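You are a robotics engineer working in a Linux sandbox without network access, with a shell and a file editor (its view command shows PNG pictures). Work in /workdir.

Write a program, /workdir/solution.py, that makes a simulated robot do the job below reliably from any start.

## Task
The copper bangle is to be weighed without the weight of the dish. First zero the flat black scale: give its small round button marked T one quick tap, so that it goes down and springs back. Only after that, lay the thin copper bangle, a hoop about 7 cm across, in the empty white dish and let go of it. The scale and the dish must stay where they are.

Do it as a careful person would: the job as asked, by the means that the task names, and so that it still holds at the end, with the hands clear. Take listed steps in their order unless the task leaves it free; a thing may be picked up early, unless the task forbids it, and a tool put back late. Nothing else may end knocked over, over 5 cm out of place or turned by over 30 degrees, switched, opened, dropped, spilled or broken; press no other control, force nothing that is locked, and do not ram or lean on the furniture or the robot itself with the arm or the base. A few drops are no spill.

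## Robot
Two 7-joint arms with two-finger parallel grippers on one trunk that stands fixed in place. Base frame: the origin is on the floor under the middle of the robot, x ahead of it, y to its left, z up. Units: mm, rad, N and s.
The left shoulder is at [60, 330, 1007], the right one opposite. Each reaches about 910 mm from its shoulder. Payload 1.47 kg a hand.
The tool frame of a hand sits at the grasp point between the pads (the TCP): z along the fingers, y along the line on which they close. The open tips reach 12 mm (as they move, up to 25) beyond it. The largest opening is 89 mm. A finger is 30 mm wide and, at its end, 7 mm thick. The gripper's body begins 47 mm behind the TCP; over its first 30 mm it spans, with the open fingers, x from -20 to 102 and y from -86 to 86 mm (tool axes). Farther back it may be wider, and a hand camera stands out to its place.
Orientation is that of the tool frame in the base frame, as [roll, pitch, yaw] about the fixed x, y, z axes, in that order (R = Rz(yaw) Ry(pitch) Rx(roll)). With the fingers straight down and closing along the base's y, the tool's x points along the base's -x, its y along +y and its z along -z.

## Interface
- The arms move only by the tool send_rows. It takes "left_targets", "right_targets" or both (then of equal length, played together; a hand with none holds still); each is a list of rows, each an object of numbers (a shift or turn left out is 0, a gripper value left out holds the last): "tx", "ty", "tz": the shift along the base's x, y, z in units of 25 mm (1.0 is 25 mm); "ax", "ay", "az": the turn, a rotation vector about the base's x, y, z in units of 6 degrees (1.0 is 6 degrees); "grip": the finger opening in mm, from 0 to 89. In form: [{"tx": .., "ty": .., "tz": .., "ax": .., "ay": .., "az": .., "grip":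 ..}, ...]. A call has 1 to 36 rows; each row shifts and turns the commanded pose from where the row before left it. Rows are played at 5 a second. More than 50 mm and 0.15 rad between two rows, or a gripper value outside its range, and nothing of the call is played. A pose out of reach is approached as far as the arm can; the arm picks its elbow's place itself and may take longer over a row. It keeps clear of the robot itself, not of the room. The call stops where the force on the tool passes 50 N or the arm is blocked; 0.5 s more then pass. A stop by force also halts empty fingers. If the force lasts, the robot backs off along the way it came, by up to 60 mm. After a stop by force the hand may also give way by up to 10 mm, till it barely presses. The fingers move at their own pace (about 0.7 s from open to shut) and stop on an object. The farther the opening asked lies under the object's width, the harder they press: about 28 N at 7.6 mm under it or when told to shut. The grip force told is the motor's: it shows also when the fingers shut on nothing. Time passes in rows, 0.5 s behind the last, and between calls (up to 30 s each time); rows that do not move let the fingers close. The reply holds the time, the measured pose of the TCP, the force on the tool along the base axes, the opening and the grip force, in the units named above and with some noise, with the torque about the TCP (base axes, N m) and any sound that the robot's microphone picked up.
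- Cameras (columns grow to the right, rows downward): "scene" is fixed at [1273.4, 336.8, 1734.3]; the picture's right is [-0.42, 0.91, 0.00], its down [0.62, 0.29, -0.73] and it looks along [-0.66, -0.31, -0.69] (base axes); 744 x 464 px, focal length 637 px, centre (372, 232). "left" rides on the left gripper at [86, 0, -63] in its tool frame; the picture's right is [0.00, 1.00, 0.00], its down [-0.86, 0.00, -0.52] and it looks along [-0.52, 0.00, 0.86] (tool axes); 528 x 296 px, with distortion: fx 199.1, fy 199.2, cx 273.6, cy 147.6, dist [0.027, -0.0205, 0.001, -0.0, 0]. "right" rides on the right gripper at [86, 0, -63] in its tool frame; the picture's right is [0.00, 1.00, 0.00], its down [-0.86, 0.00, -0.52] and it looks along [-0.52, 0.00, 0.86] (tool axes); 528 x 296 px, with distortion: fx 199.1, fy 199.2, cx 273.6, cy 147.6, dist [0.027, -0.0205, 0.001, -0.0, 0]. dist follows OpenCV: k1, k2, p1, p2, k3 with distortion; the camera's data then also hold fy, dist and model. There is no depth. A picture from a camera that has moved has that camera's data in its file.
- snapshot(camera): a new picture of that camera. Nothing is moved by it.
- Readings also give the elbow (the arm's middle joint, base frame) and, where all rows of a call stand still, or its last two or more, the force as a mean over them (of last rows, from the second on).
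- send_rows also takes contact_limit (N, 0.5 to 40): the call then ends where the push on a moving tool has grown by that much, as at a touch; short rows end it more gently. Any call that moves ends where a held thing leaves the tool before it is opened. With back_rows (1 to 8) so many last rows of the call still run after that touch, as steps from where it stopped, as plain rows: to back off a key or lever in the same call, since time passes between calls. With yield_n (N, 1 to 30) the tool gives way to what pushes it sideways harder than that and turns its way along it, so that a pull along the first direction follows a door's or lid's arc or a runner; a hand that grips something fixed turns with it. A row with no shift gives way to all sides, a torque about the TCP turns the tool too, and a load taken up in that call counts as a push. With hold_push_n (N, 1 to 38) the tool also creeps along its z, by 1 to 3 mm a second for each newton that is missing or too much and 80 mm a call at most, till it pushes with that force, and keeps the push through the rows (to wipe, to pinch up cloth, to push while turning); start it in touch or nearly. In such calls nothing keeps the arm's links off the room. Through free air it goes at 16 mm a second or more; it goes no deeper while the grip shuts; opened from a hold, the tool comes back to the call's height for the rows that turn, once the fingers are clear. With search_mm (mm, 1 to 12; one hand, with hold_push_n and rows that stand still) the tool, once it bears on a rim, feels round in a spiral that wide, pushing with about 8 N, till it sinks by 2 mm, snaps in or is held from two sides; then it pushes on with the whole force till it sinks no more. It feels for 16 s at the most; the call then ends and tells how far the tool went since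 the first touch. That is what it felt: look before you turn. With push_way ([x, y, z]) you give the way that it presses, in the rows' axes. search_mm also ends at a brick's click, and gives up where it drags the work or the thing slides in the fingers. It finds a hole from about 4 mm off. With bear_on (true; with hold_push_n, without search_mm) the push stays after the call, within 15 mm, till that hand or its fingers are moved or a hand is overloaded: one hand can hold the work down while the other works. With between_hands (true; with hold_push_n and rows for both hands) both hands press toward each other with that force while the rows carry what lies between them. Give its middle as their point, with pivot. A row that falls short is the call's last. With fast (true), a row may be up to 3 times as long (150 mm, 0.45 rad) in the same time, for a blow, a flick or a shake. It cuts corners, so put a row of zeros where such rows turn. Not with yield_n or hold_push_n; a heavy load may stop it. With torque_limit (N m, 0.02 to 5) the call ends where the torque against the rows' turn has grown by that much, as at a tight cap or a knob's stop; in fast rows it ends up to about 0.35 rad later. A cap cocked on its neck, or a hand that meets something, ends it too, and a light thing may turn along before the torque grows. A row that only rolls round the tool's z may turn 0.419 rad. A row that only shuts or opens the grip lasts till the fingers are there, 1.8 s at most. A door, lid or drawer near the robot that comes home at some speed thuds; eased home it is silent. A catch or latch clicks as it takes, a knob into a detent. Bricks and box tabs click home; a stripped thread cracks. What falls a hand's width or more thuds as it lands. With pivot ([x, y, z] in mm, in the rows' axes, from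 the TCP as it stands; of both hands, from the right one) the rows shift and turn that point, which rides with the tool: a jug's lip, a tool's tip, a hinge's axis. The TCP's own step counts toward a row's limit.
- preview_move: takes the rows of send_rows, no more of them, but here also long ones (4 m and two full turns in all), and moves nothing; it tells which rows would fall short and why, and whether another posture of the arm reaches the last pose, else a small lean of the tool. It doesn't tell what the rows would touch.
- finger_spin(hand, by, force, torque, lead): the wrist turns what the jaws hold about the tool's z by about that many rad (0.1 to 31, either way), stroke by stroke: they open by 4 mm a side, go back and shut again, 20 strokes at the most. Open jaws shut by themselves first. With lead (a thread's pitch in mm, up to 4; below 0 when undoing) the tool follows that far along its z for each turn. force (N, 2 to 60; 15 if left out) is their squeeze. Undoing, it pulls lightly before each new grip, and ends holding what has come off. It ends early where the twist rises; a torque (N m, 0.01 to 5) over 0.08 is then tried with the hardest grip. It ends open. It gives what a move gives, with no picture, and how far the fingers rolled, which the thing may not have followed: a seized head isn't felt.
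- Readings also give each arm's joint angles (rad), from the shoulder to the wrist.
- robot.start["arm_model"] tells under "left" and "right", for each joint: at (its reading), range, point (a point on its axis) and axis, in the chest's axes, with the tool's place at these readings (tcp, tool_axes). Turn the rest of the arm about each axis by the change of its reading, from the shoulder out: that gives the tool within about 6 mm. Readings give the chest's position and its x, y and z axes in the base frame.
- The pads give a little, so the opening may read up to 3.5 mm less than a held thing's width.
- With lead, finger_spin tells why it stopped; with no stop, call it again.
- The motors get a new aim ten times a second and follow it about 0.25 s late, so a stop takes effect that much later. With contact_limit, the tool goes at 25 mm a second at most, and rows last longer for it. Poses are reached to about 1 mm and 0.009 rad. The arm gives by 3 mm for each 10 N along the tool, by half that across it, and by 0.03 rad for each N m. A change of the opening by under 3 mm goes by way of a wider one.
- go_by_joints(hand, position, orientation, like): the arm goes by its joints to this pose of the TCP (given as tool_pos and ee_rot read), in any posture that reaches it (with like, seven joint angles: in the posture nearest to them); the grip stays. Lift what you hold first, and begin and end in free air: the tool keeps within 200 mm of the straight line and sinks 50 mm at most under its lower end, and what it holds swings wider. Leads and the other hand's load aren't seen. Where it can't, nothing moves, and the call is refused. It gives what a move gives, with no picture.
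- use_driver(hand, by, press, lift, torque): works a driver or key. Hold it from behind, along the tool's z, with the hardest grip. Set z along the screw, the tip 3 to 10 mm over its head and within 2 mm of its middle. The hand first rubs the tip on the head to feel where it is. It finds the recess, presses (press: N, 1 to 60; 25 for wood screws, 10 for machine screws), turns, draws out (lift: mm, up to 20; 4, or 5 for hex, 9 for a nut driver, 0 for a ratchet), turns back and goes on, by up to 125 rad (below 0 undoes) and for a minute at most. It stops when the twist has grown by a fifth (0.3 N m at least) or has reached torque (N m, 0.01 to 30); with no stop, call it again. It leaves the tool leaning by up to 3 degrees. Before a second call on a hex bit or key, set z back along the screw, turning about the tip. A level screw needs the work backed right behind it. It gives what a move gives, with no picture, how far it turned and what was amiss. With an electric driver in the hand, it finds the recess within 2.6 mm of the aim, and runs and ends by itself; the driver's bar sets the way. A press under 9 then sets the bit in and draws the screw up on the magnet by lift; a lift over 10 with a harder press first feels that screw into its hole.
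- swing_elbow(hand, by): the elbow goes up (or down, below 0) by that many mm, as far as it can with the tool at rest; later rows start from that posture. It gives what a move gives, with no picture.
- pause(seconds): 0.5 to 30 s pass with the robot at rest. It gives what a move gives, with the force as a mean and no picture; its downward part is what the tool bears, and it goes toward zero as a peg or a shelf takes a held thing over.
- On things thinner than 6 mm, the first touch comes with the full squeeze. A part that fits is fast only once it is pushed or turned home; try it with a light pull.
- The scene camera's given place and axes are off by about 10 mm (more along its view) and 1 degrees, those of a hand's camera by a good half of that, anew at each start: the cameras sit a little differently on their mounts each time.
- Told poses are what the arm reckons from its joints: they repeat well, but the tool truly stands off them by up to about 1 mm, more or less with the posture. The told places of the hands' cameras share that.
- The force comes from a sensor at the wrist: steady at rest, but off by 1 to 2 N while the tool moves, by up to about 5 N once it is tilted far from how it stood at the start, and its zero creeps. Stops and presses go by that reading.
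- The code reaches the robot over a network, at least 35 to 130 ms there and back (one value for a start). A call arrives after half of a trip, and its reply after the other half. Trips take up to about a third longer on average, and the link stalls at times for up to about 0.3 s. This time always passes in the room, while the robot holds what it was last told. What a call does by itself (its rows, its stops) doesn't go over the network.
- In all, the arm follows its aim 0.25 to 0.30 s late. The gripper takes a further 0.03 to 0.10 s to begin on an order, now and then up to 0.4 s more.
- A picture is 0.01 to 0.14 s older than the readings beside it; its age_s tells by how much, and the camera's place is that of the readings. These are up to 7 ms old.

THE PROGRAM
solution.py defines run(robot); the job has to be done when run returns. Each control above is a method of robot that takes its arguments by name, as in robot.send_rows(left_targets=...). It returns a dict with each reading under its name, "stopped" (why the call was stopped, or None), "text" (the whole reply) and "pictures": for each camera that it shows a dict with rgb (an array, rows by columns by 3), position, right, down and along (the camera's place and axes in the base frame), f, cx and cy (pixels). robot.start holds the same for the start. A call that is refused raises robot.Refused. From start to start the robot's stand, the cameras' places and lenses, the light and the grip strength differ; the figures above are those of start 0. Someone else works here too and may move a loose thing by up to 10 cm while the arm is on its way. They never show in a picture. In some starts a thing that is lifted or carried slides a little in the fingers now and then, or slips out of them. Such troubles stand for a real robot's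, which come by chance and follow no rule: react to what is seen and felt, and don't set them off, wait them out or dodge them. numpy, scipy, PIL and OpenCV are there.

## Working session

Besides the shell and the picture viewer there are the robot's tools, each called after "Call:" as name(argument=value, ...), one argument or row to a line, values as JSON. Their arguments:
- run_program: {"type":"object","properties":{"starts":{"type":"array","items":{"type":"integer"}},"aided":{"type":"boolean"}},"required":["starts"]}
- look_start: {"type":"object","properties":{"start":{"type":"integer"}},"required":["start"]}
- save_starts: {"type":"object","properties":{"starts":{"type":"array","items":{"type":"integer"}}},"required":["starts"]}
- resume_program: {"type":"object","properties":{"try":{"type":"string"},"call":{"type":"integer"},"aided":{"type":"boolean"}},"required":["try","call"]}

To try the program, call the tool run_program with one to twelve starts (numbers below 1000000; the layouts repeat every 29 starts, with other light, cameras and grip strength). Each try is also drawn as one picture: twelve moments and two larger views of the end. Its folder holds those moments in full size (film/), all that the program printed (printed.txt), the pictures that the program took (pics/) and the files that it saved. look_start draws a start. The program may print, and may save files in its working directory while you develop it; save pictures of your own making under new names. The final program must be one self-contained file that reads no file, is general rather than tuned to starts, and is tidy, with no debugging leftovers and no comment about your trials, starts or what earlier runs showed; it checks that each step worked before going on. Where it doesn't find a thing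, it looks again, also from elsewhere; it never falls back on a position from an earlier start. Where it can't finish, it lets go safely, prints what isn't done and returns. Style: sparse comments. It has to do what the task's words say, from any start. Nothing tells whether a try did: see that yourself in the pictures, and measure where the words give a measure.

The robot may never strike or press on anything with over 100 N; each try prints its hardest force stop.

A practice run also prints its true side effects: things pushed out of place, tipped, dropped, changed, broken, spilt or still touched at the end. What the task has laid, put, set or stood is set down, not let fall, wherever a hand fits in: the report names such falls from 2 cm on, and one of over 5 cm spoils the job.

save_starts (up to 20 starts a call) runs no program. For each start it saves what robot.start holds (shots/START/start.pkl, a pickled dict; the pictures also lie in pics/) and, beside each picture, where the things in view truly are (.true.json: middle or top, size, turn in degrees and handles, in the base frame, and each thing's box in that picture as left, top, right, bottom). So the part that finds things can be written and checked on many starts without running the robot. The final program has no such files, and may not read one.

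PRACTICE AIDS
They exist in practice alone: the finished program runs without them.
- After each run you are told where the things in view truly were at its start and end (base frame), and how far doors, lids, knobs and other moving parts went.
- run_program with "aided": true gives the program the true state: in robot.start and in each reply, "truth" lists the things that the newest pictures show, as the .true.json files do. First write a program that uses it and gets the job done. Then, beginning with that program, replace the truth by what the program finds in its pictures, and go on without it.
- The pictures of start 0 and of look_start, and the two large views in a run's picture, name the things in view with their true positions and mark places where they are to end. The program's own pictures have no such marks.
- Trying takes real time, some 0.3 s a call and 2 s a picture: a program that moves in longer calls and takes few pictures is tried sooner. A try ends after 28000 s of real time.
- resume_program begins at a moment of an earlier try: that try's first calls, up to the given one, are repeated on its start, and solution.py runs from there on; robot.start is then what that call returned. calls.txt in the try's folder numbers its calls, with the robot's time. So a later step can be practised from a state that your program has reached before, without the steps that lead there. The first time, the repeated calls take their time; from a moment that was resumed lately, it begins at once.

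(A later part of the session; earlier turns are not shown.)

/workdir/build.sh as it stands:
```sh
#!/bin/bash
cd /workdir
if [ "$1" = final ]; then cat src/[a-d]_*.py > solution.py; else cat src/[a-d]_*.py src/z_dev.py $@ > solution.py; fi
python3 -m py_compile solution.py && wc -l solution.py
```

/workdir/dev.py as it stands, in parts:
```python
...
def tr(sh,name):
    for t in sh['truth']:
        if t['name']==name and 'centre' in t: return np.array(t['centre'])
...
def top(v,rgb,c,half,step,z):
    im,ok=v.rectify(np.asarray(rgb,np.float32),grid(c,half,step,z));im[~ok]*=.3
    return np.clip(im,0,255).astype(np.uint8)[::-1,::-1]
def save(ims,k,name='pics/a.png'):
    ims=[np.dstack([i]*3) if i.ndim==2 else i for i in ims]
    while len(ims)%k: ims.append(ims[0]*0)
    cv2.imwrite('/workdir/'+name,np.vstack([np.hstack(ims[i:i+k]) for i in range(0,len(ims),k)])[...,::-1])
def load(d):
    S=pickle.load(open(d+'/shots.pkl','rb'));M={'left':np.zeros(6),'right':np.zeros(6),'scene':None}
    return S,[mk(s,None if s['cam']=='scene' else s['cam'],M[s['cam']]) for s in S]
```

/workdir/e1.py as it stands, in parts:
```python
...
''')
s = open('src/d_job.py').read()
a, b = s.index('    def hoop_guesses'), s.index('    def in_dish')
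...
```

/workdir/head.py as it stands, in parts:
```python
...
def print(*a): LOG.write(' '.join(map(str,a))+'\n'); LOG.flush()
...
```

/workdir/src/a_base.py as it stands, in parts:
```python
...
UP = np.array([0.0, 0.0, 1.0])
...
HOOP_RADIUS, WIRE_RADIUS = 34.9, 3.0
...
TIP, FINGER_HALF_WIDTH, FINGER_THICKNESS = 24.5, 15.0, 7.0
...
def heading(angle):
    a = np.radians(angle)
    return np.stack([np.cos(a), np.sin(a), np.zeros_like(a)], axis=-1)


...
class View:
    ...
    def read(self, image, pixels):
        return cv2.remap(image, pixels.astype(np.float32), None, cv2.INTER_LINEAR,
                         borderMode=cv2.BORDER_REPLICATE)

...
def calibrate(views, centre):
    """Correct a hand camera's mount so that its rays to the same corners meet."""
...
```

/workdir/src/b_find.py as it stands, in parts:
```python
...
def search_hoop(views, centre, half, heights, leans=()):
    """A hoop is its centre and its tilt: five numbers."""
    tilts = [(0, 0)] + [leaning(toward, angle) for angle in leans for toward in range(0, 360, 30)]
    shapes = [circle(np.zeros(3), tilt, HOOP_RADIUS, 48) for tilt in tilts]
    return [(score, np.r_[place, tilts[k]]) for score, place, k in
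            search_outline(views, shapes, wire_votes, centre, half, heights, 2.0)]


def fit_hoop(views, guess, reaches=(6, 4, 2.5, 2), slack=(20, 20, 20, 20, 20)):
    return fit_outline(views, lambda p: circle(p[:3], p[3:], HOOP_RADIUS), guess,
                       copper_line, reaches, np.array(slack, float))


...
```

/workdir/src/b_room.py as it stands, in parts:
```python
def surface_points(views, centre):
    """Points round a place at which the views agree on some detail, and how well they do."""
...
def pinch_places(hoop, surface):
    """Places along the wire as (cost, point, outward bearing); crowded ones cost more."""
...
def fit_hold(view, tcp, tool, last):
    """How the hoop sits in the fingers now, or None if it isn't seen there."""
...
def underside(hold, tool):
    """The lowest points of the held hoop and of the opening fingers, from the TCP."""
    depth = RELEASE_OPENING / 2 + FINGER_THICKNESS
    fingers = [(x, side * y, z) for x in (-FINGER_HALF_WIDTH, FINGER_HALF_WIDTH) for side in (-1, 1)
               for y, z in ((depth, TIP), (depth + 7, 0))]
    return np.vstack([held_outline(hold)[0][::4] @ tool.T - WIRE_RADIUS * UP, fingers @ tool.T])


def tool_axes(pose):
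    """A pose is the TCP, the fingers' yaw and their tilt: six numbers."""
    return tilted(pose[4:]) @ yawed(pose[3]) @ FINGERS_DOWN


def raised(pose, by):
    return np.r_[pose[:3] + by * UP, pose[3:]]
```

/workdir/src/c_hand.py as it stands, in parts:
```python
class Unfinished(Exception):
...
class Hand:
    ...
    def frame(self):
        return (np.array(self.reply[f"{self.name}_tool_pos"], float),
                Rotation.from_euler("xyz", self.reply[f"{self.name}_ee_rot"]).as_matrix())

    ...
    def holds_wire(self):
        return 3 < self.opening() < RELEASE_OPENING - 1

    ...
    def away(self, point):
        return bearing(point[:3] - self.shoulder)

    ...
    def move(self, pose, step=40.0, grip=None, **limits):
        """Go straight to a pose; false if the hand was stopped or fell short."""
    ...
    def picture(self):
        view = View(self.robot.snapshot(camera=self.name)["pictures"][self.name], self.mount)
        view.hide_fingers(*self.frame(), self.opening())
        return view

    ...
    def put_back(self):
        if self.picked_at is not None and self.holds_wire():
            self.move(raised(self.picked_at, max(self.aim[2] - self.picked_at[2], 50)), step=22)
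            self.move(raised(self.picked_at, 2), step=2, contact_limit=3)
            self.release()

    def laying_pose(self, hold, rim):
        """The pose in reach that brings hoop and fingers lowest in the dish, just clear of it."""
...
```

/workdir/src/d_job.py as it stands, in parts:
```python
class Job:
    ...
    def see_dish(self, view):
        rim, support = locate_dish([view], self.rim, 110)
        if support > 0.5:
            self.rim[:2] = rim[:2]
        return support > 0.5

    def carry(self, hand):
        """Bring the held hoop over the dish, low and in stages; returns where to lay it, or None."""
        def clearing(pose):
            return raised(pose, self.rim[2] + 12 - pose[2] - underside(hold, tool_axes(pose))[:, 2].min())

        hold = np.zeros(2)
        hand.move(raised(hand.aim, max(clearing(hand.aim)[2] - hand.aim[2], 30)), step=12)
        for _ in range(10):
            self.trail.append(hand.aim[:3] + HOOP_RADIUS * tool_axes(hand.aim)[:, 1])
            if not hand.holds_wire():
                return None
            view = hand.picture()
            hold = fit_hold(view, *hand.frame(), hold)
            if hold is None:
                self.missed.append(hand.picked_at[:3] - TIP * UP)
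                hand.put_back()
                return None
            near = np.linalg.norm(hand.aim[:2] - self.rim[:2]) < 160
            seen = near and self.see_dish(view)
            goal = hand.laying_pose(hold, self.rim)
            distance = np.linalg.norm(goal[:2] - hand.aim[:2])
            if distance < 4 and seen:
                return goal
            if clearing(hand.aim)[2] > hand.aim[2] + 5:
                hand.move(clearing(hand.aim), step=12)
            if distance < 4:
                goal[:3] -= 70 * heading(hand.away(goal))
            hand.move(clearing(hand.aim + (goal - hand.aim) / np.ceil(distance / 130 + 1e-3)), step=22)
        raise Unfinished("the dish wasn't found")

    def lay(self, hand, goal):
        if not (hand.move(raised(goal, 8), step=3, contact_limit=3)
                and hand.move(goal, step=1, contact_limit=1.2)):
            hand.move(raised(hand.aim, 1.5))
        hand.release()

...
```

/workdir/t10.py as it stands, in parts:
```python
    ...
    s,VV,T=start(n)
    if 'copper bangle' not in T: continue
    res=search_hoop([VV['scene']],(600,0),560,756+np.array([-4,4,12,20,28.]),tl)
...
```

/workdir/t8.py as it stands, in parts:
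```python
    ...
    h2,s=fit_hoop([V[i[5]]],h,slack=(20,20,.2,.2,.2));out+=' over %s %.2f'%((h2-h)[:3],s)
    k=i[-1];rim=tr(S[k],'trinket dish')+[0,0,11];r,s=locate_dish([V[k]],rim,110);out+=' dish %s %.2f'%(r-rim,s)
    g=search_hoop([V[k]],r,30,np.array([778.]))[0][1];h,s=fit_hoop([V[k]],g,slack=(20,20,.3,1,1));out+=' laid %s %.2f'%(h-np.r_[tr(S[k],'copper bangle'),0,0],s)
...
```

```bash
cd /workdir; sed -n '/FAULT/,$p' runs/013_start37/log.txt | grep -v search_hoop | sed "s/'copper bangle'/B/; s/'trinket dish'/D/; s/\.0,/,/g" | cut -c1-130; echo; sed -n '/FAULT/,$p' runs/013_start36/log.txt | grep -E -B3 "pinch|pick" | grep -v "^--" | grep -E "pinch|stopped|fit_hoop| se " | sed 's/"stopped in row/STOP/; s/(left hand).*//' | cut -c1-100
```

```text
FAULT drop at [ 621.9 -147.6  829.5  214.2   -9.    -9.6]
49 se l 79.2 [622.4, -147.8, 829.8] [0, -0.4, -0.1] 29.7 
50 se l 80.6 [622.4, -147.8, 829.8] [-0.1, -0.5, 0.1] 0.0 
51 se l 81.9 [629.4, -200, 829.5] [0.1, -0.6, 0.2] 0.0 
52 se l 84.7 [575.7, -149.3, 1072.4] [-0.2, -0.2, 0.2] 0.0 
53 go l 90.7 [399.5, 400, 1073.7] [0, -0.2, -0.2] 0.0 
54 go r 96.8 [655.5, -231.1, 930.1] [-0.2, -0.1, -0.2] 0.0 
55 snap 19 right [(B, [644, -172, 787.0], 28), (D, [648, -220, 779.0], 0)]
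56 se r 100.2 [642.7, -172.3, 924.1] [-0.5, -0.1, 0.7] 0.0 
57 snap 20 right [(B, [644, -172, 787.0], 28), (D, [648, -220, 779.0], 0)]
58 se r 103.5 [634.3, -152.3, 850.1] [-0.1, -0.2, 0.1] 0.0 
59 snap 21 right [(B, [644, -172, 787.0], 28), (D, [648, -220, 779.0], 0)]
60 se r 106.5 [617.9, -169.9, 841.9] [-0.5, -0.2, 0.3] 0.0 
61 snap 22 right [(B, [644, -172, 787.0], 28), (D, [648, -220, 779.0], 0)]
62 se r 109.7 [630, -192.1, 866.4] [-0.3, -0.4, -0.1] 0.0 
63 snap 23 right [(B, [644, -172, 787.0], 28), (D, [648, -220, 779.0], 0)]
64 se r 112.9 [653.6, -186.5, 841.7] [0, 0.3, -0.3] 0.0 
65 snap 24 right [(B, [644, -172, 787.0], 28), (D, [648, -220, 779.0], 0)]
  calibrate None mount [-0.4  5.8  0.2 -0.6 -0.4 -0.7] 0.2s
  fit_hoop ([ 642.7 -171.   786.6  -28.8   -6.1] 0.96)  0.1s
66 se r 122.2 [664.8, -189.9, 859.9] [-0.3, 0.4, 0.1] 20.0 
67 se r 123.0 [665, -191.1, 860.6] [-0.3, -0.3, 0.0] 20.0 
68 snap 25 right [(B, [644, -172, 787.0], 28), (D, [648, -220, 779.0], 0)]
  fit_hoop ([ 643.6 -170.1  786.5  -28.8   -6. ] 0.89)  0.1s
69 se r 125.9 [665.3, -190.7, 832.0] [-0.1, 0.3, 0.1] 20.0 
70 se r 130.0 [665.4, -190.8, 815.7] [-0.2, 0.1, 0.8] 20.0 
71 se r 131.0 [665.3, -190.5, 815.3] [-0.3, 0.2, 0.6] 7.7 
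  pinch True [ 665.6 -190.9  801. ] 0.0s
  pick True  0.7s
72 se r 132.3 [665.2, -190.4, 845.5] [-0.2, 0.2, -0.2] 7.7 
73 snap 26 right [(B, [644, -171, 817.0], 23), (D, [648, -222, 779.0], 0)]
  fit_hold [17.4 12.9]  0.1s
  locate_dish ([ 647.7 -220.4  789.6] 0.90)  0.1s
  laying_pose [ 616.7 -227.4  806.   -79.4    4.6  -24.6]  0.1s
74 se r 140.5 [618.3, -226.9, 830.3] [-0.2, -0.2, 0.8] 7.7 
75 se r 141.3 [616.8, -227.2, 830.0] [-0.7, 0.1, 0.6] 7.7 
76 snap 27 right [(B, [654, -218, 814.0], 10), (D, [670, -221, 779.0], 0)]
  fit_hold [21.7  9. ]  0.1s
  locate_dish ([ 668.7 -219.1  790.5] 0.82)  0.1s
  laying_pose [ 636.5 -226.   805.6  -79.7    5.   -27.5]  0.1s
77 se r 142.8 [637.1, -226.5, 830.4] [-0.4, -0.3, 0.8] 7.7 
78 snap 28 right [(B, [675, -216, 817.0], 11), (D, [670, -221, 779.0], 0)]
  fit_hold [21.8  9.2]  0.0s
  locate_dish ([ 669.  -218.5  789.7] 0.81)  0.1s
  laying_pose [ 636.8 -225.5  805.7  -79.6    5.   -27.5]  0.1s
79 se r 144.9 [637, -225.6, 813.5] [-0.6, -0.1, 0.8] 7.7 
80 se r 147.2 [636.8, -225, 805.3] [-0.6, -0.2, 0.7] 7.3 
81 se r 148.6 [637.2, -225.2, 806.4] [-0.7, -0.2, 0.7] 14.1 
82 se r 150.6 [609.9, -230.5, 859.0] [-0.3, -0.2, 0.7] 14.1 
83 snap 29 right [(B, [669, -220, 777.0], 0), (D, [668, -221, 779.0], 0)]
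  locate_dish ([ 666.3 -219.4  789.9] 0.82)  0.1s
  fit_hoop ([ 669.7 -218.2  777.9   -1.1    0.3] 0.94)  0.1s
  sees_it_laid True  0.2s
84 se r 152.7 [610, -230.7, 1076.5] [-0.4, -0.5, 0.8] 14.1 
85 go r 154.5 [399.6, -400, 1076.9] [-0.2, -0.1, -0.2] 14.1 

60 se l 103.7 [585.9, 147.2, 785.6] [0.0, -0.8, 0.6] 20.0 [STOP 7 
61 se l 104.5 [586.0, 147.1, 785.6] [0.1, -0.1, 2.0] 20.0 
62 se l 105.6 [586.2, 146.9, 785.7] [0.9, -1.2, 2.6] 0.0 
  pinch False [586.9 145.7 756.1] 0.0s
63 se l 106.6 [585.9, 147.8, 785.5] [1.0, 0.0, 2.5] 20.0 
64 se l 108.2 [585.4, 146.9, 832.9] [0.2, -0.1, -0.1] 20.0 
80 se l 137.8 [596.7, 131.8, 786.3] [-0.2, -0.5, 0.5] 20.0 [STOP 4 
81 se l 138.7 [596.9, 131.8, 786.2] [0.1, -0.4, 2.1] 20.0 
82 se l 139.7 [596.2, 133.0, 784.9] [0.1, -0.4, -0.1] 0.0 
  pinch False [596.3 130.9 754.3] 0.0s
83 se l 140.7 [597.3, 132.2, 786.1] [0.9, 0.0, 1.8] 20.0 
84 se l 142.3 [596.1, 132.4, 833.4] [0.4, -1.0, -0.2] 20.0 
99 se l 170.2 [583.4, 168.1, 788.0] [0.7, -0.7, 0.5] 20.0 [STOP 7 
100 se l 171.0 [583.5, 168.1, 787.9] [0.2, -0.8, 1.7] 20.0 
101 se l 172.3 [583.4, 168.1, 786.9] [0.3, -0.7, 0.4] 0.0 
  pinch False [582.4 168.2 759.1] 0.0s
102 se l 173.3 [583.8, 167.9, 788.1] [0.9, -0.7, 2.4] 19.6 
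103 se l 174.9 [583.1, 169.0, 834.3] [0.3, -0.4, -0.3] 20.0 
118 se l 199.0 [624.6, 187.7, 796.0] [0.4, -0.5, 0.4] 20.0 [STOP 6 
119 se l 199.8 [624.6, 187.6, 796.0] [-0.1, -0.5, 2.1] 20.0 
120 se l 200.8 [624.3, 187.5, 794.6] [0.2, -0.5, 0.0] 0.0 
  pinch False [624.7 187.  764.7] 0.0s
121 se l 201.8 [624.8, 187.2, 795.8] [0.3, -1.6, 2.5] 19.6 
122 se l 203.2 [624.7, 187.6, 834.4] [0.2, -0.3, -0.2] 20.0 
137 se l 227.6 [640.0, 180.2, 796.2] [0.2, -0.8, 0.7] 20.0 [STOP 5 
138 se l 228.4 [640.2, 180.2, 796.2] [0.1, -0.4, 2.1] 20.0 
139 se l 229.4 [639.9, 180.6, 794.6] [0.2, -0.6, 0.1] 0.0 
  pinch False [639.8 178.5 763.7] 0.0s
140 se l 230.4 [640.1, 179.8, 796.1] [0.2, -1.8, 2.3] 19.6 
141 se l 231.9 [639.9, 179.8, 834.2] [0.3, -0.5, 0.0] 20.0 
156 se l 255.8 [627.0, 125.4, 787.6] [0.3, -0.1, 0.4] 20.0 [STOP 5 
157 se l 256.6 [627.1, 125.3, 787.6] [0.0, -0.4, 2.0] 20.0 
158 se l 257.8 [627.0, 125.3, 786.8] [0.2, -0.7, 0.8] 0.0 
  pinch False [627.7 124.  755.5] 0.0s
159 se l 258.8 [627.0, 126.2, 786.9] [0.1, 1.2, 0.5] 19.6 
160 se l 260.4 [626.9, 125.7, 834.2] [0.2, -0.6, -0.4] 20.0 
  fit_hoop ([621.1 157.1 759.9   7.6  -3.4] 0.90)  0.0s
174 se l 289.2 [596.6, 180.0, 795.8] [-0.1, -0.4, 0.7] 20.0 [STOP 14 
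  pinch False [595.2 178.7 761.2] 0.0s
175 se l 290.0 [596.6, 180.0, 795.8] [0.1, -0.3, 0.8] 20.0 
176 se l 291.4 [596.5, 180.3, 835.1] [0.4, -0.6, -0.3] 20.0 
```

```bash
cd /workdir && grep -E "snap|calibrate|fit_hoop" runs/013_start36/log.txt | sed -n '17,26p' | cut -c1-110; cat > t13.py <<'EOF'
from dev import *
import re
d,first=sys.argv[1],int(sys.argv[2])
S,V=load(d); views=V[first:first+5]
c=tr(S[first],'copper bangle'); target=np.r_[c[:2],756.]
calibrate(views,target)
_,h=search_hoop(views,target,50,756+np.arange(-9,46,3.),[12,24,38])[0]
h,s=fit_hoop(views,h); print(h,s,views[0].mount)
P,W=surface_points(views,h[:3])
ims=[top(v,S[first+k]['pic']['rgb'],h[:3],70,1/3,h[2]) for k,v in enumerate(views) if k in (1,3)]
im=np.zeros((141,141,3),np.uint8)
col=cv2.applyColorMap(np.clip((P[:,2]-748)*255/28,0,255).astype(np.uint8)[:,None],cv2.COLORMAP_JET)[:,0,::-1]
for p,w,k in zip(P,W,col):
    i,j=np.round(p[:2]-h[:2]+70).astype(int)
    if 0<=i<141 and 0<=j<141: im[i,j]=k*w
ims.append(cv2.resize(im[::-1,::-1],ims[0].shape[:2],interpolation=cv2.INTER_NEAREST))
save(ims,3)
print(' '.join('%d:%.0f'%(o%360,c) for c,p,o in pinch_places(h,(P,W))[::2]))
EOF
python3 t13.py runs/013_start36 16
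```

```text
35 snap 14 left [('copper bangle', [597.0, 250.0, 756.0], 0), ('trinket dish', [698.0, -170.0, 779.0], 0)]
  fit_hoop ([596.4 251.  755.7   0.3  -0.4] 0.91)  0.0s
41 snap 15 left [('copper bangle', [597.0, 250.0, 805.0], 0), ('trinket dish', [698.0, -170.0, 779.0], 0)]
48 snap 16 left [('copper bangle', [618.0, 159.0, 761.0], 3), ('trinket dish', [698.0, -170.0, 779.0], 0)]
50 snap 17 left [('copper bangle', [618.0, 159.0, 761.0], 3), ('trinket dish', [698.0, -170.0, 779.0], 0)]
52 snap 18 left [('copper bangle', [618.0, 159.0, 761.0], 3), ('trinket dish', [698.0, -170.0, 779.0], 0)]
54 snap 19 left [('copper bangle', [618.0, 159.0, 761.0], 3), ('trinket dish', [698.0, -170.0, 779.0], 0)]
56 snap 20 left [('copper bangle', [618.0, 159.0, 761.0], 3), ('trinket dish', [698.0, -170.0, 779.0], 0)]
  calibrate None mount [ 9.8  3.7  9.7  0.4  0.2 -0.7] 0.3s
  fit_hoop ([617.1 159.7 758.6   8.1  -0.7] 0.83)  0.2s
[617.2 159.8 759.    8.7  -1. ] 0.8214285714285714 [ 9.8  3.7  9.8  0.4  0.2 -0.7]
0:443 10:420 20:368 30:293 40:235 50:202 60:189 70:175 80:175 89:174 99:188 109:217 119:228 129:210 139:163 149:83 159:36 169:21 180:22 190:29 200:21 210:22 220:23 230:25 240:41 250:62 260:84 269:89 279:81 289:76 299:131 309:237 319:362 329:458 339:485 349:478
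```

View /workdir/pics/a.png

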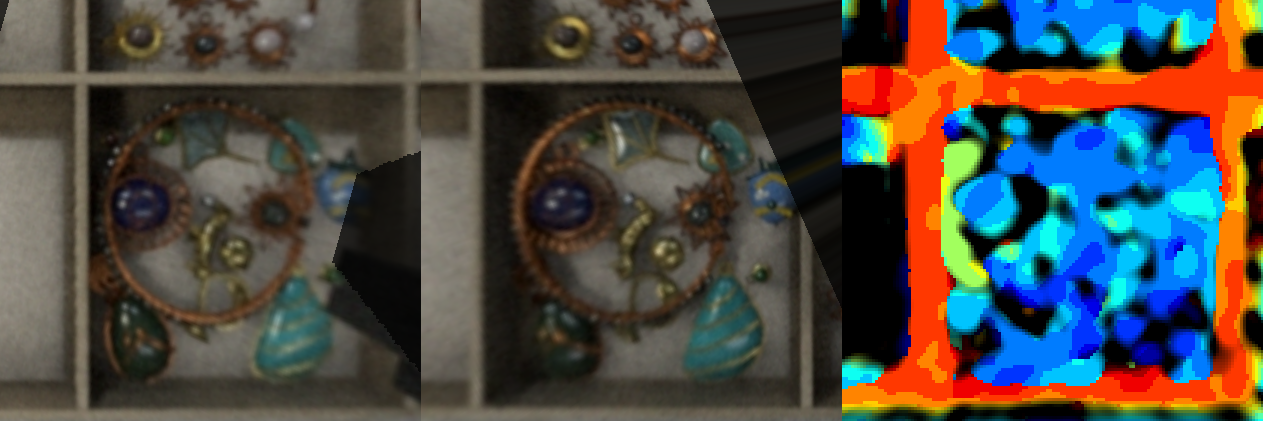

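```bash
cd /workdir && cat > e3.py <<'EOF'
s = open('src/d_job.py').read()
a, b = s.index('    def carry'), s.index('    def lay(')
s = s[:a] + '''    def carry(self, hand):
        """Bring the held hoop over the dish, low and in stages; returns where to lay it, or None."""
        def clear_height(end):
            way = np.linspace(hand.aim, end, 13)
            return self.rim[2] + 12 - min(underside(hold, tool_axes(pose))[:, 2].min() for pose in way)

        hold = np.zeros(2)
        hand.move(raised(hand.aim, max(clear_height(hand.aim) - hand.aim[2], 30)), step=12)
        for _ in range(12):
            self.trail.append(hand.aim[:3] + HOOP_RADIUS * tool_axes(hand.aim)[:, 1])
            if not hand.holds_wire():
                return None
            view = hand.picture()
            hold = fit_hold(view, *hand.frame(), hold)
            if hold is None:
                self.missed.append(hand.picked_at[:3] - TIP * UP)
                hand.put_back()
                return None
            seen = np.linalg.norm(hand.aim[:2] - self.rim[:2]) < 160 and self.see_dish(view)
            goal = hand.laying_pose(hold, self.rim)
            gap = np.linalg.norm((goal - hand.aim)[[0, 1, 3]])
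            if gap < 4 and seen:
                return goal
            if gap < 4:
                # Back off to see more of the dish.
                goal[:3] -= 70 * heading(hand.away(goal))
            stage = hand.aim + (goal - hand.aim) / (gap // 130 + 1)
            stage[2] = clear_height(stage)
            if stage[2] < hand.aim[2] + 5 or hand.move(raised(hand.aim, stage[2] - hand.aim[2]), step=12):
                hand.move(stage, step=22)
        raise Unfinished("the dish wasn't found")

''' + s[b:]
open('src/d_job.py', 'w').write(s)
EOF
python3 e3.py && python3 mkfault.py 37:drop4.5 29:drop4.6 32:drop4.55 24:drop4.9 26:drop2.25 28:drop2.75 && ./build.sh src/y_fault.py
```

```text
971 solution.py
```

Call:
run_program(
  starts=[37,29,32,24,26,28],
  aided=true,
)

```text
start 37: the program ran to its end; ended at 156 s after 86 calls; force stops 0; side effects: none; picture: runs/014_start37/film.png
truly, at the start (base frame, mm): bench scale tare button middle [534.0, -275.0, 769.0], slid to -0.0 (shut 0.0, open 2.0); copper bangle middle [547.0, 200.0, 756.0], turned -90.0 degrees; trinket dish top [648.0, -220.0, 775.0], turned -90.0 degrees; bench scale middle [620.0, -220.0, 759.0], turned -90.0 degrees; trinket dish middle [648.0, -220.0, 779.0], turned -90.0 degrees; turquoise shell pendant middle [530.0, 82.0, 757.0], turned -90.0 degrees; green stone pendant middle [531.0, 135.0, 759.0], turned -90.0 degrees; dolphin charm middle [536.0, 103.0, 756.0], turned -90.0 degrees; malachite sun pendant middle [535.0, 28.0, 758.0], turned -90.0 degrees; shell charm middle [552.0, 98.0, 756.0], turned -90.0 degrees; linen liner middle [552.0, 100.0, 753.0], turned -90.0 degrees; seahorse charm middle [559.0, 108.0, 758.0], turned -90.0 degrees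; copper sun charm middle [566.0, 85.0, 758.0], turned -90.0 degrees; lapis pendant middle [572.0, 132.0, 758.0], turned -90.0 degrees; fish bead middle [576.0, 62.0, 757.0], turned -90.0 degrees; lapis sun pendant middle [535.0, -27.0, 758.0], turned -90.0 degrees
truly, at the end (base frame, mm): bench scale tare button middle [534.0, -275.0, 769.0], slid to -0.0 (shut 0.0, open 2.0); copper bangle middle [645.0, -219.0, 777.0], turned -113.0 degrees; trinket dish top [645.0, -220.0, 775.0], turned -89.0 degrees; bench scale middle [620.0, -220.0, 759.0], turned -90.0 degrees; trinket dish middle [645.0, -220.0, 779.0], turned -89.0 degrees; beaded ring earring middle [533.0, 355.0, 752.0], turned -90.0 degrees; beaded ring earring middle [534.0, 328.0, 752.0], turned -90.0 degrees; copper sun necklace middle [641.0, 284.0, 753.0], turned -90.0 degrees; linen liner middle [552.0, 202.0, 754.0], turned -90.0 degrees; wide plain copper ring middle [627.0, 201.0, 765.0], turned -90.0 degrees; green stone pendant middle [531.0, 135.0, 759.0], turned -90.0 degrees; jasper copper ring middle [640.0, 225.0, 757.0], turned -90.0 degrees; drop charm middle [527.0, 113.0, 756.0], turned -90.0 degrees; lapis pendant middle [572.0, 132.0, 758.0], turned -90.0 degrees; amethyst copper ring middle [647.0, 198.0, 757.0], turned -90.0 degrees
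truly, parts that move: bench scale tare button slides from 0 (shut) to 2 (open) mm: -0 at the start, -0 to -0 on the way, -0 at the end
FAULT drop4.5
The scale is zeroed and the bangle lies in the dish.

start 29: the program ran to its end; ended at 111 s after 65 calls; force stops 0; side effects: none; picture: runs/014_start29/film.png
truly, at the start (base frame, mm): bench scale tare button middle [534.0, -275.0, 769.0], slid to -0.0 (shut 0.0, open 2.0); copper bangle middle [547.0, 200.0, 756.0], turned -90.0 degrees; trinket dish top [648.0, -220.0, 775.0], turned -90.0 degrees; bench scale middle [620.0, -220.0, 759.0], turned -90.0 degrees; trinket dish middle [648.0, -220.0, 779.0], turned -90.0 degrees; green stone pendant middle [531.0, 135.0, 759.0], turned -90.0 degrees; drop charm middle [527.0, 113.0, 756.0], turned -90.0 degrees; turquoise shell pendant middle [530.0, 82.0, 757.0], turned -90.0 degrees; dolphin charm middle [536.0, 103.0, 756.0], turned -90.0 degrees; seahorse charm middle [559.0, 108.0, 758.0], turned -90.0 degrees; shell charm middle [552.0, 98.0, 756.0], turned -90.0 degrees; linen liner middle [552.0, 100.0, 753.0], turned -90.0 degrees; linen liner middle [552.0, 203.0, 754.0], turned -90.0 degrees; lapis pendant middle [572.0, 132.0, 758.0], turned -90.0 degrees; copper sun charm middle [566.0, 86.0, 758.0], turned -90.0 degrees; malachite sun pendant middle [535.0, 28.0, 758.0], turned -90.0 degrees
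truly, at the end (base frame, mm): bench scale tare button middle [534.0, -275.0, 769.0], slid to -0.0 (shut 0.0, open 2.0); copper bangle middle [649.0, -218.0, 777.0], turned -11.0 degrees; trinket dish top [648.0, -220.0, 775.0], turned -90.0 degrees; bench scale middle [620.0, -220.0, 759.0], turned -90.0 degrees; trinket dish middle [648.0, -220.0, 779.0], turned -90.0 degrees; fluted hoop earring middle [536.0, 410.0, 751.0], turned -90.0 degrees; beaded ring earring middle [533.0, 355.0, 752.0], turned -90.0 degrees; fluted hoop earring middle [538.0, 442.0, 751.0], turned -90.0 degrees; beaded ring earring middle [534.0, 328.0, 752.0], turned -90.0 degrees; rose quartz earring middle [593.0, 405.0, 754.0], turned -90.0 degrees; rose quartz earring middle [586.0, 459.0, 754.0], turned -90.0 degrees; wire heart earring middle [583.0, 353.0, 752.0], turned -90.0 degrees; wire heart earring middle [584.0, 318.0, 753.0], turned -90.0 degrees; copper sun necklace middle [641.0, 284.0, 753.0], turned -90.0 degrees; large hoop earring middle [642.0, 387.0, 751.0], turned -90.0 degrees; large hoop earring middle [640.0, 363.0, 751.0], turned -90.0 degrees
truly, parts that move: bench scale tare button slides from 0 (shut) to 2 (open) mm: -0 at the start, -0 to -0 on the way, -0 at the end
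FAULT drop4.6
The scale is zeroed and the bangle lies in the dish.

start 32: the program ran to its end; ended at 212 s after 124 calls; force stops 0; side effects: none; picture: runs/014_start32/film.png
truly, at the start (base frame, mm): bench scale tare button middle [584.0, -225.0, 769.0], slid to -0.0 (shut 0.0, open 2.0); copper bangle middle [597.0, 250.0, 756.0], turned -90.0 degrees; trinket dish top [698.0, -170.0, 775.0], turned -90.0 degrees; bench scale middle [670.0, -170.0, 759.0], turned -90.0 degrees; trinket dish middle [698.0, -170.0, 779.0], turned -90.0 degrees; turquoise shell pendant middle [580.0, 132.0, 757.0], turned -90.0 degrees; drop charm middle [577.0, 163.0, 756.0], turned -90.0 degrees; green stone pendant middle [581.0, 185.0, 759.0], turned -90.0 degrees; dolphin charm middle [586.0, 153.0, 756.0], turned -90.0 degrees; malachite sun pendant middle [585.0, 78.0, 758.0], turned -90.0 degrees; shell charm middle [602.0, 148.0, 756.0], turned -90.0 degrees; linen liner middle [602.0, 150.0, 753.0], turned -90.0 degrees; seahorse charm middle [609.0, 158.0, 758.0], turned -90.0 degrees; copper sun charm middle [616.0, 135.0, 758.0], turned -90.0 degrees; lapis pendant middle [622.0, 182.0, 758.0], turned -90.0 degrees; fish bead middle [626.0, 112.0, 757.0], turned -90.0 degrees
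truly, at the end (base frame, mm): bench scale tare button middle [584.0, -225.0, 769.0], slid to -0.0 (shut 0.0, open 2.0); copper bangle middle [693.0, -170.0, 777.0], turned -14.0 degrees; trinket dish top [692.0, -170.0, 775.0], turned -99.0 degrees; bench scale middle [670.0, -170.0, 759.0], turned -90.0 degrees; trinket dish middle [692.0, -170.0, 779.0], turned -99.0 degrees; beaded ring earring middle [583.0, 405.0, 752.0], turned -90.0 degrees; beaded ring earring middle [584.0, 378.0, 752.0], turned -90.0 degrees; fluted hoop earring middle [586.0, 460.0, 751.0], turned -90.0 degrees; fluted hoop earring middle [588.0, 491.0, 751.0], turned -90.0 degrees; wire heart earring middle [634.0, 368.0, 753.0], turned -90.0 degrees; wire heart earring middle [633.0, 403.0, 752.0], turned -90.0 degrees; rose quartz earring middle [643.0, 455.0, 754.0], turned -90.0 degrees; linen liner middle [602.0, 253.0, 754.0], turned -90.0 degrees; rose quartz earring middle [636.0, 508.0, 754.0], turned -90.0 degrees; copper sun necklace middle [691.0, 334.0, 753.0], turned -90.0 degrees; green stone pendant middle [581.0, 185.0, 759.0], turned -90.0 degrees
truly, parts that move: bench scale tare button slides from 0 (shut) to 2 (open) mm: -0 at the start, -0 to -0 on the way, -0 at the end
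FAULT drop4.55
The scale is zeroed and the bangle lies in the dish.

start 24: the program ran to its end; ended at 105 s after 65 calls; force stops 0; side effects: none; picture: runs/014_start24/film.png
truly, at the start (base frame, mm): bench scale tare button middle [584.0, -225.0, 769.0], slid to -0.0 (shut 0.0, open 2.0); copper bangle middle [597.0, 250.0, 756.0], turned -90.0 degrees; trinket dish top [698.0, -170.0, 775.0], turned -90.0 degrees; bench scale middle [670.0, -170.0, 759.0], turned -90.0 degrees; trinket dish middle [698.0, -170.0, 779.0], turned -90.0 degrees; green stone pendant middle [581.0, 185.0, 759.0], turned -90.0 degrees; drop charm middle [577.0, 163.0, 756.0], turned -90.0 degrees; turquoise shell pendant middle [580.0, 132.0, 757.0], turned -90.0 degrees; dolphin charm middle [586.0, 153.0, 756.0], turned -90.0 degrees; shell charm middle [602.0, 148.0, 756.0], turned -90.0 degrees; linen liner middle [602.0, 150.0, 753.0], turned -90.0 degrees; seahorse charm middle [609.0, 158.0, 758.0], turned -90.0 degrees; malachite sun pendant middle [585.0, 78.0, 758.0], turned -90.0 degrees; linen liner middle [602.0, 252.0, 754.0], turned -90.0 degrees; lapis pendant middle [622.0, 182.0, 758.0], turned -90.0 degrees; copper sun charm middle [616.0, 135.0, 758.0], turned -90.0 degrees
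truly, at the end (base frame, mm): bench scale tare button middle [584.0, -225.0, 769.0], slid to -0.0 (shut 0.0, open 2.0); copper bangle middle [700.0, -171.0, 777.0], turned 12.0 degrees; trinket dish top [698.0, -170.0, 775.0], turned -90.0 degrees; bench scale middle [670.0, -170.0, 759.0], turned -90.0 degrees; trinket dish middle [698.0, -170.0, 779.0], turned -90.0 degrees; linen liner middle [603.0, 253.0, 754.0], turned -90.0 degrees; copper sun necklace middle [691.0, 334.0, 753.0], turned -90.0 degrees; green stone pendant middle [581.0, 185.0, 759.0], turned -90.0 degrees; drop charm middle [577.0, 163.0, 756.0], turned -90.0 degrees; wide plain copper ring middle [677.0, 251.0, 765.0], turned -90.0 degrees; lapis pendant middle [622.0, 182.0, 758.0], turned -90.0 degrees; dolphin charm middle [586.0, 153.0, 756.0], turned -90.0 degrees; seahorse charm middle [609.0, 158.0, 758.0], turned -90.0 degrees; turquoise shell pendant middle [580.0, 132.0, 757.0], turned -90.0 degrees; linen liner middle [602.0, 150.0, 753.0], turned -90.0 degrees; shell charm middle [602.0, 148.0, 756.0], turned -90.0 degrees
truly, parts that move: bench scale tare button slides from 0 (shut) to 2 (open) mm: -0 at the start, -0 to -0 on the way, -0 at the end
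FAULT drop4.9
The scale is zeroed and the bangle lies in the dish.

start 26: the program ran to its end; ended at 125 s after 78 calls; force stops 0; side effects: none; picture: runs/014_start26/film.png
truly, at the start (base frame, mm): bench scale tare button middle [584.0, -225.0, 769.0], slid to -0.0 (shut 0.0, open 2.0); copper bangle middle [597.0, 250.0, 756.0], turned -90.0 degrees; trinket dish top [698.0, -170.0, 775.0], turned -90.0 degrees; bench scale middle [670.0, -170.0, 759.0], turned -90.0 degrees; trinket dish middle [698.0, -170.0, 779.0], turned -90.0 degrees; green stone pendant middle [581.0, 185.0, 759.0], turned -90.0 degrees; drop charm middle [577.0, 163.0, 756.0], turned -90.0 degrees; turquoise shell pendant middle [580.0, 132.0, 757.0], turned -90.0 degrees; dolphin charm middle [586.0, 153.0, 756.0], turned -90.0 degrees; shell charm middle [602.0, 148.0, 756.0], turned -90.0 degrees; linen liner middle [602.0, 150.0, 753.0], turned -90.0 degrees; seahorse charm middle [609.0, 158.0, 758.0], turned -90.0 degrees; malachite sun pendant middle [585.0, 78.0, 758.0], turned -90.0 degrees; lapis pendant middle [622.0, 182.0, 758.0], turned -90.0 degrees; copper sun charm middle [616.0, 135.0, 758.0], turned -90.0 degrees; linen liner middle [602.0, 252.0, 754.0], turned -90.0 degrees
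truly, at the end (base frame, mm): bench scale tare button middle [584.0, -225.0, 769.0], slid to -0.0 (shut 0.0, open 2.0); copper bangle middle [698.0, -171.0, 777.0], turned -13.0 degrees; trinket dish top [696.0, -169.0, 775.0], turned -90.0 degrees; bench scale middle [670.0, -170.0, 759.0], turned -90.0 degrees; trinket dish middle [696.0, -169.0, 779.0], turned -90.0 degrees; beaded ring earring middle [584.0, 378.0, 752.0], turned -90.0 degrees; linen liner middle [603.0, 253.0, 754.0], turned -90.0 degrees; copper sun necklace middle [691.0, 334.0, 753.0], turned -90.0 degrees; green stone pendant middle [581.0, 185.0, 759.0], turned -90.0 degrees; drop charm middle [577.0, 163.0, 756.0], turned -90.0 degrees; wide plain copper ring middle [677.0, 251.0, 765.0], turned -90.0 degrees; lapis pendant middle [622.0, 182.0, 758.0], turned -90.0 degrees; dolphin charm middle [586.0, 153.0, 756.0], turned -90.0 degrees
truly, parts that move: bench scale tare button slides from 0 (shut) to 2 (open) mm: -0 at the start, -0 to -0 on the way, -0 at the end
FAULT drop2.25
The scale is zeroed and the bangle lies in the dish.

start 28: the program ran to its end; ended at 131 s after 77 calls; force stops 0; side effects: none; picture: runs/014_start28/film.png
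truly, at the start (base frame, mm): bench scale tare button middle [584.0, -225.0, 769.0], slid to -0.0 (shut 0.0, open 2.0); copper bangle middle [597.0, 250.0, 756.0], turned -90.0 degrees; trinket dish top [698.0, -170.0, 775.0], turned -90.0 degrees; bench scale middle [670.0, -170.0, 759.0], turned -90.0 degrees; trinket dish middle [698.0, -170.0, 779.0], turned -90.0 degrees; turquoise shell pendant middle [580.0, 132.0, 757.0], turned -90.0 degrees; green stone pendant middle [581.0, 185.0, 759.0], turned -90.0 degrees; dolphin charm middle [586.0, 153.0, 756.0], turned -90.0 degrees; malachite sun pendant middle [585.0, 78.0, 758.0], turned -90.0 degrees; linen liner middle [602.0, 150.0, 753.0], turned -90.0 degrees; seahorse charm middle [609.0, 158.0, 758.0], turned -90.0 degrees; copper sun charm middle [616.0, 135.0, 758.0], turned -90.0 degrees; lapis sun pendant middle [585.0, 23.0, 758.0], turned -90.0 degrees; fish bead middle [626.0, 112.0, 757.0], turned -90.0 degrees; linen liner middle [602.0, 48.0, 754.0], turned -90.0 degrees; lapis pendant middle [622.0, 182.0, 758.0], turned -90.0 degrees
truly, at the end (base frame, mm): bench scale tare button middle [584.0, -225.0, 769.0], slid to -0.0 (shut 0.0, open 2.0); copper bangle middle [697.0, -169.0, 777.0], turned 107.0 degrees; trinket dish top [696.0, -169.0, 775.0], turned -90.0 degrees; bench scale middle [670.0, -170.0, 759.0], turned -90.0 degrees; trinket dish middle [696.0, -169.0, 779.0], turned -90.0 degrees; beaded ring earring middle [583.0, 405.0, 752.0], turned -90.0 degrees; beaded ring earring middle [584.0, 378.0, 752.0], turned -90.0 degrees; fluted hoop earring middle [586.0, 460.0, 751.0], turned -90.0 degrees; fluted hoop earring middle [588.0, 491.0, 751.0], turned -90.0 degrees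; wire heart earring middle [634.0, 368.0, 753.0], turned -90.0 degrees; wire heart earring middle [633.0, 403.0, 752.0], turned -90.0 degrees; rose quartz earring middle [643.0, 455.0, 754.0], turned -90.0 degrees; rose quartz earring middle [636.0, 508.0, 754.0], turned -90.0 degrees; copper sun necklace middle [691.0, 334.0, 753.0], turned -90.0 degrees; linen liner middle [638.0, 257.0, 754.0], turned -99.0 degrees; green stone pendant middle [607.0, 193.0, 759.0], turned -100.0 degrees
truly, parts that move: bench scale tare button slides from 0 (shut) to 2 (open) mm: -0 at the start, -0 to -0 on the way, -0 at the end
FAULT drop2.75
The scale is zeroed and the bangle lies in the dish.
```

```bash
cd /workdir; sed -n '/FAULT/,$p' runs/014_start28/log.txt | grep -v search_hoop | sed "s/'copper bangle'/B/; s/'trinket dish'/D/; s/\.0,/,/g" | cut -c1-150 | head -48
```

```text
FAULT drop at [646.3  85.2 828.7 174.5  -4.8  -5.7]
45 se l 75.2 [646.5, 85.2, 828.9] [0.2, 0, 0.1] 29.6 
46 se l 76.2 [646.6, 85.2, 828.9] [0.2, 0.1, 0.2] 0.0 
47 se l 77.2 [649.5, 58.9, 828.5] [0, 0.2, 0.1] 0.0 
48 se l 79.2 [649.4, 58.8, 929.0] [0.2, 0, 0.2] 0.0 
49 go l 81.3 [654.5, 31.2, 928.4] [-0.2, -0.1, 0.0] 0.0 
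50 snap 17 left [(B, [635, 52, 766.0], 17), (D, [698, -170, 779.0], 0)]
51 se l 82.8 [622.9, 33.2, 851.3] [0.1, 0.1, 0.6] 0.0 
52 snap 18 left [(B, [635, 52, 766.0], 17), (D, [698, -170, 779.0], 0)]
53 se l 86.5 [610.5, 54.9, 842.1] [-0.1, 0.1, 0.3] 0.0 
54 snap 19 left [(B, [635, 52, 766.0], 17), (D, [698, -170, 779.0], 0)]
55 se l 89.7 [626.1, 73.9, 867.0] [-0.2, -0.2, 0.0] 0.0 
56 snap 20 left [(B, [635, 52, 766.0], 17), (D, [698, -170, 779.0], 0)]
57 se l 92.9 [648.8, 64.2, 841.5] [0.5, 0.4, -0.3] 0.0 
58 snap 21 left [(B, [635, 52, 766.0], 17), (D, [698, -170, 779.0], 0)]
  calibrate None mount [ 1.5 -4.  -7.6 -0.1  0.1 -0. ] 0.3s
  fit_hoop ([634.5  53.9 764.7   0.1 -16.8] 0.90)  0.2s
59 se l 96.7 [664.6, 46.8, 839.8] [0.3, 0.5, -0.3] 20.0 
60 snap 22 left [(B, [635, 52, 766.0], 17), (D, [698, -170, 779.0], 0)]
  fit_hoop ([634.8  54.7 764.7  -0.  -16.8] 0.94)  0.1s
61 se l 99.6 [664.3, 45.8, 807.1] [0.2, 0.2, 0.2] 20.0 
62 se l 103.7 [664.2, 45.5, 790.6] [0.2, 0.3, 0.1] 20.0 
63 se l 104.7 [664.2, 46.3, 790.2] [0, 1.2, 0.2] 8.0 
  pinch True [665.3  45.2 774.5] 0.0s
  pick True  0.7s
64 se l 106.3 [664.7, 45.9, 827.4] [0.2, 0.2, -0.1] 8.0 
65 snap 23 left [(B, [635, 54, 803.0], 16), (D, [698, -170, 779.0], 0)]
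  fit_hold [13.4 -1.6]  0.0s
  laying_pose [ 674.9 -153.7  804.3  231.8  -12.4  -15.7]  0.0s
66 se l 107.5 [664, 45.9, 845.3] [0.3, 0.3, -0.2] 8.0 
67 se l 110.7 [669.3, -53.8, 846.0] [0.5, 0.5, -0.1] 8.0 
68 snap 24 left [(B, [658, -84, 823.0], 15), (D, [698, -170, 779.0], 0)]
  fit_hold [13.2 -0.4]  0.0s
  locate_dish ([ 698.6 -168.3  788.5] 0.99)  0.0s
  laying_pose [ 675.8 -150.5  804.2  232.   -12.3  -15.8]  0.0s
69 se l 114.2 [674.9, -150.4, 842.6] [0.4, 0.7, 0.5] 8.0 
70 snap 25 left [(B, [704, -174, 831.0], 5), (D, [698, -170, 779.0], 0)]
  fit_hold [12.8 -0.1]  0.1s
  locate_dish ([ 698.  -167.9  788.6] 0.99)  0.0s
  laying_pose [ 675.2 -150.1  804.2  232.   -12.3  -15.8]  0.1s
71 se l 117.0 [673.6, -150.4, 811.7] [0.5, 0.3, 0.1] 8.0 
72 se l 119.3 [673.4, -150.5, 804.0] [0.7, 0.2, 0.3] 8.0 
73 se l 120.6 [674.5, -150.5, 805.4] [0.9, 0, 1.4] 13.2 
74 se l 122.6 [657.7, -138.1, 861.4] [0.6, 0.5, 0.1] 13.6 
75 snap 26 left [(B, [697, -169, 777.0], 0), (D, [696, -169, 779.0], 0)]
  locate_dish ([ 696.3 -166.5  788.9] 1.00)  0.0s
  fit_hoop ([ 697.2 -169.1  777.5    1.2   -1.1] 0.95)  0.1s
  sees_it_laid True  0.1s
```

View /workdir/runs/014_start28/film.png

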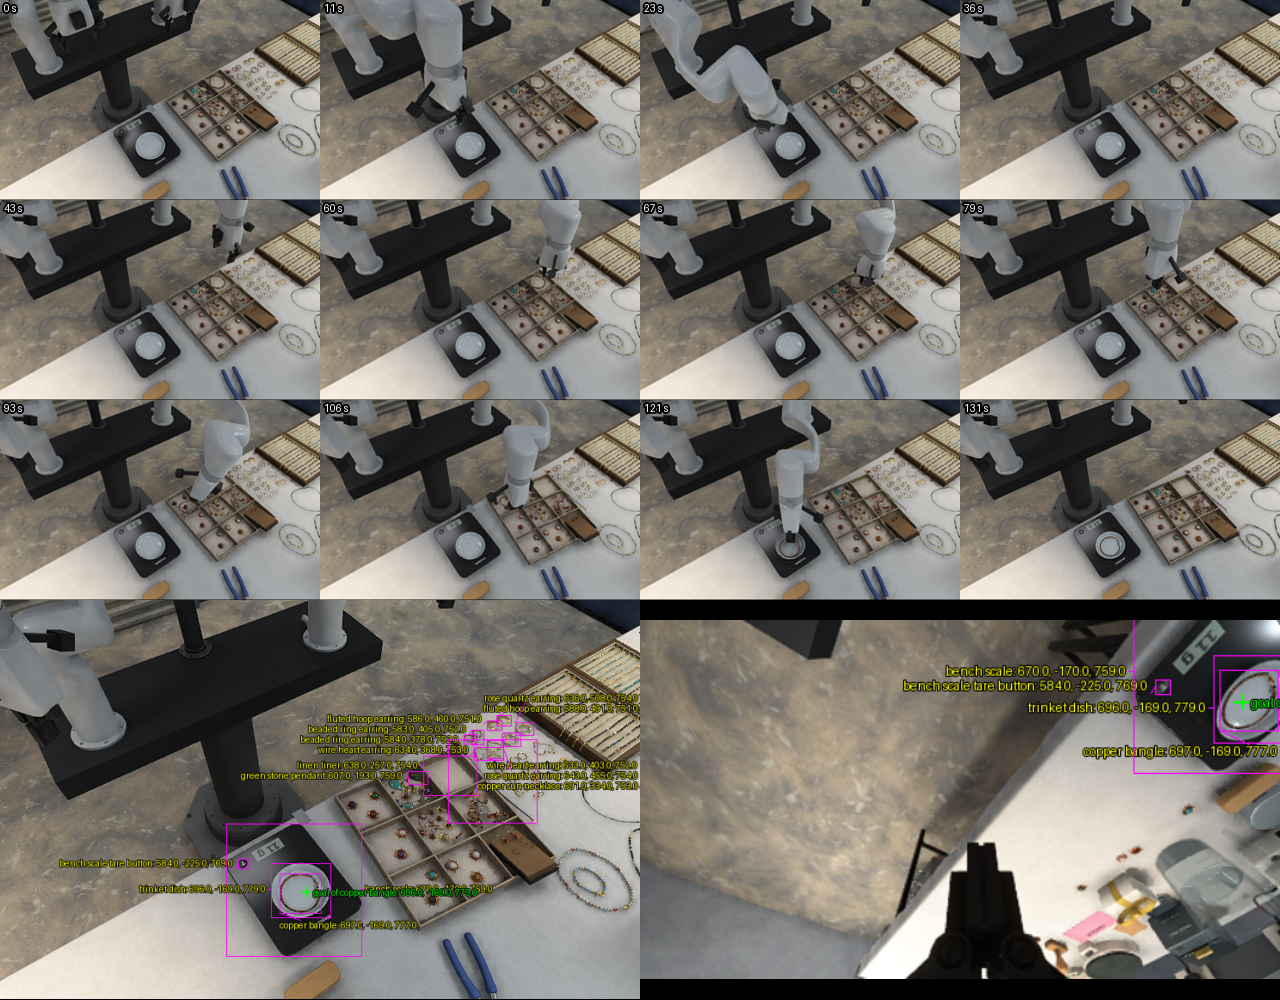

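```bash
cd /workdir && python3 - <<'EOF'
import pickle
S=pickle.load(open('runs/014_start28/shots.pkl','rb'))
for i,s in enumerate(S):
    print(i,s['cam'],s['read']['t'],[(t['name'][:11],t['centre']) for t in s['truth'] if t['name'] in('green stone pendant','malachite sun pendant') or 'tray' in t['name']][:3])
EOF
sed -n '/^3[3-9] /,/FAULT/p' runs/014_start28/log.txt | sed "s/'copper bangle'/B/; s/'trinket dish'/D/; s/\.0,/,/g" | cut -c1-140
```

```text
0 scene 4.5 [('green stone', [581.0, 185.0, 759.0])]
1 right 11.1 []
2 right 13.5 [('malachite s', [585.0, 78.0, 758.0])]
3 right 16.4 [('malachite s', [585.0, 78.0, 758.0])]
4 right 19.5 [('malachite s', [585.0, 78.0, 758.0])]
5 right 22.6 [('malachite s', [585.0, 78.0, 758.0])]
6 right 24.3 [('malachite s', [585.0, 78.0, 758.0])]
7 right 31.6 [('malachite s', [585.0, 78.0, 758.0])]
8 scene 35.8 [('green stone', [581.0, 185.0, 759.0])]
9 left 43.0 [('green stone', [581.0, 185.0, 759.0])]
10 left 44.8 [('green stone', [581.0, 185.0, 759.0])]
11 left 47.7 [('green stone', [581.0, 185.0, 759.0])]
12 left 51.6 [('green stone', [581.0, 185.0, 759.0])]
13 left 55.5 [('green stone', [581.0, 185.0, 759.0])]
14 left 60.0 [('green stone', [581.0, 185.0, 759.0])]
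15 left 70.6 [('green stone', [581.0, 185.0, 759.0])]
16 left 72.6 []
17 left 81.3 [('malachite s', [585.0, 78.0, 758.0])]
18 left 82.8 [('malachite s', [585.0, 78.0, 758.0])]
19 left 86.5 [('malachite s', [585.0, 78.0, 758.0])]
20 left 89.7 [('malachite s', [585.0, 78.0, 758.0])]
21 left 92.9 [('malachite s', [585.0, 78.0, 758.0])]
22 left 96.7 [('malachite s', [585.0, 78.0, 758.0])]
23 left 106.3 [('malachite s', [593.0, 87.0, 758.0])]
24 left 110.7 [('malachite s', [593.0, 87.0, 758.0])]
25 left 114.2 []
26 left 122.6 [('malachite s', [593.0, 87.0, 758.0])]
33 snap 13 left [(B, [597, 250, 756.0], 0), (D, [698, -170, 779.0], 0)]
  calibrate None mount [ 2.  -4.9 -8.4 -0.3 -0.1  0.5] 0.4s
  search_hoop ((0.88 [598.  252.  755.4   0.    0. ]) (0.35 [594.  196.  776.4  24.    0. ]) (0.30 [562.  202.  746.4  12.  -20.8]))  0.2s
  fit_hoop ([597.2 251.2 756.    0.3   0.7] 0.90)  0.1s
34 se l 60.0 [622.6, 271.9, 830.3] [0, 0, -0.2] 20.0 
35 snap 14 left [(B, [597, 250, 756.0], 0), (D, [698, -170, 779.0], 0)]
  fit_hoop ([596.8 251.5 755.9   0.3   0.7] 0.90)  0.0s
36 se l 63.7 [622.8, 272.1, 788.8] [0, 0.2, -0.1] 20.0 
37 se l 66.9 [622.7, 272.1, 778.8] [0, 0, 0.8] 20.0 ["stopped in row 13 (left hand): the force on the tool changed by as much as was asked; 
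38 se l 67.7 [622.8, 272.1, 778.7] [-0.2, -0.1, 2.1] 20.0 
39 se l 68.9 [623, 272.1, 778.6] [0.9, 0.9, 2.3] 8.8 
  pinch True [622.8 272.7 755.8] 0.0s
  pick True  0.5s
40 se l 70.6 [622.6, 272.3, 827.1] [0.1, 0, -0.1] 8.8 
41 snap 15 left [(B, [597, 252, 805.0], 0), (D, [698, -170, 779.0], 0)]
  fit_hold [ 1.3 -2.1]  0.1s
  laying_pose [ 676.6 -155.2  803.9  231.8  -10.5  -13.4]  0.1s
42 se l 72.6 [636.4, 164.7, 828.8] [-0.3, -0.1, -0.2] 8.8 
43 snap 16 left [(B, [623, 134, 808.0], 4), (D, [698, -170, 779.0], 0)]
  fit_hold [ 1.9 -2.5]  0.1s
  laying_pose [ 676.5 -155.1  803.9  231.8  -10.5  -13.4]  0.1s
44 se l 74.2 [647, 85.6, 829.3] [0.3, 0.1, 0.0] 8.8 
FAULT drop at [646.3  85.2 828.7 174.5  -4.8  -5.7]
```

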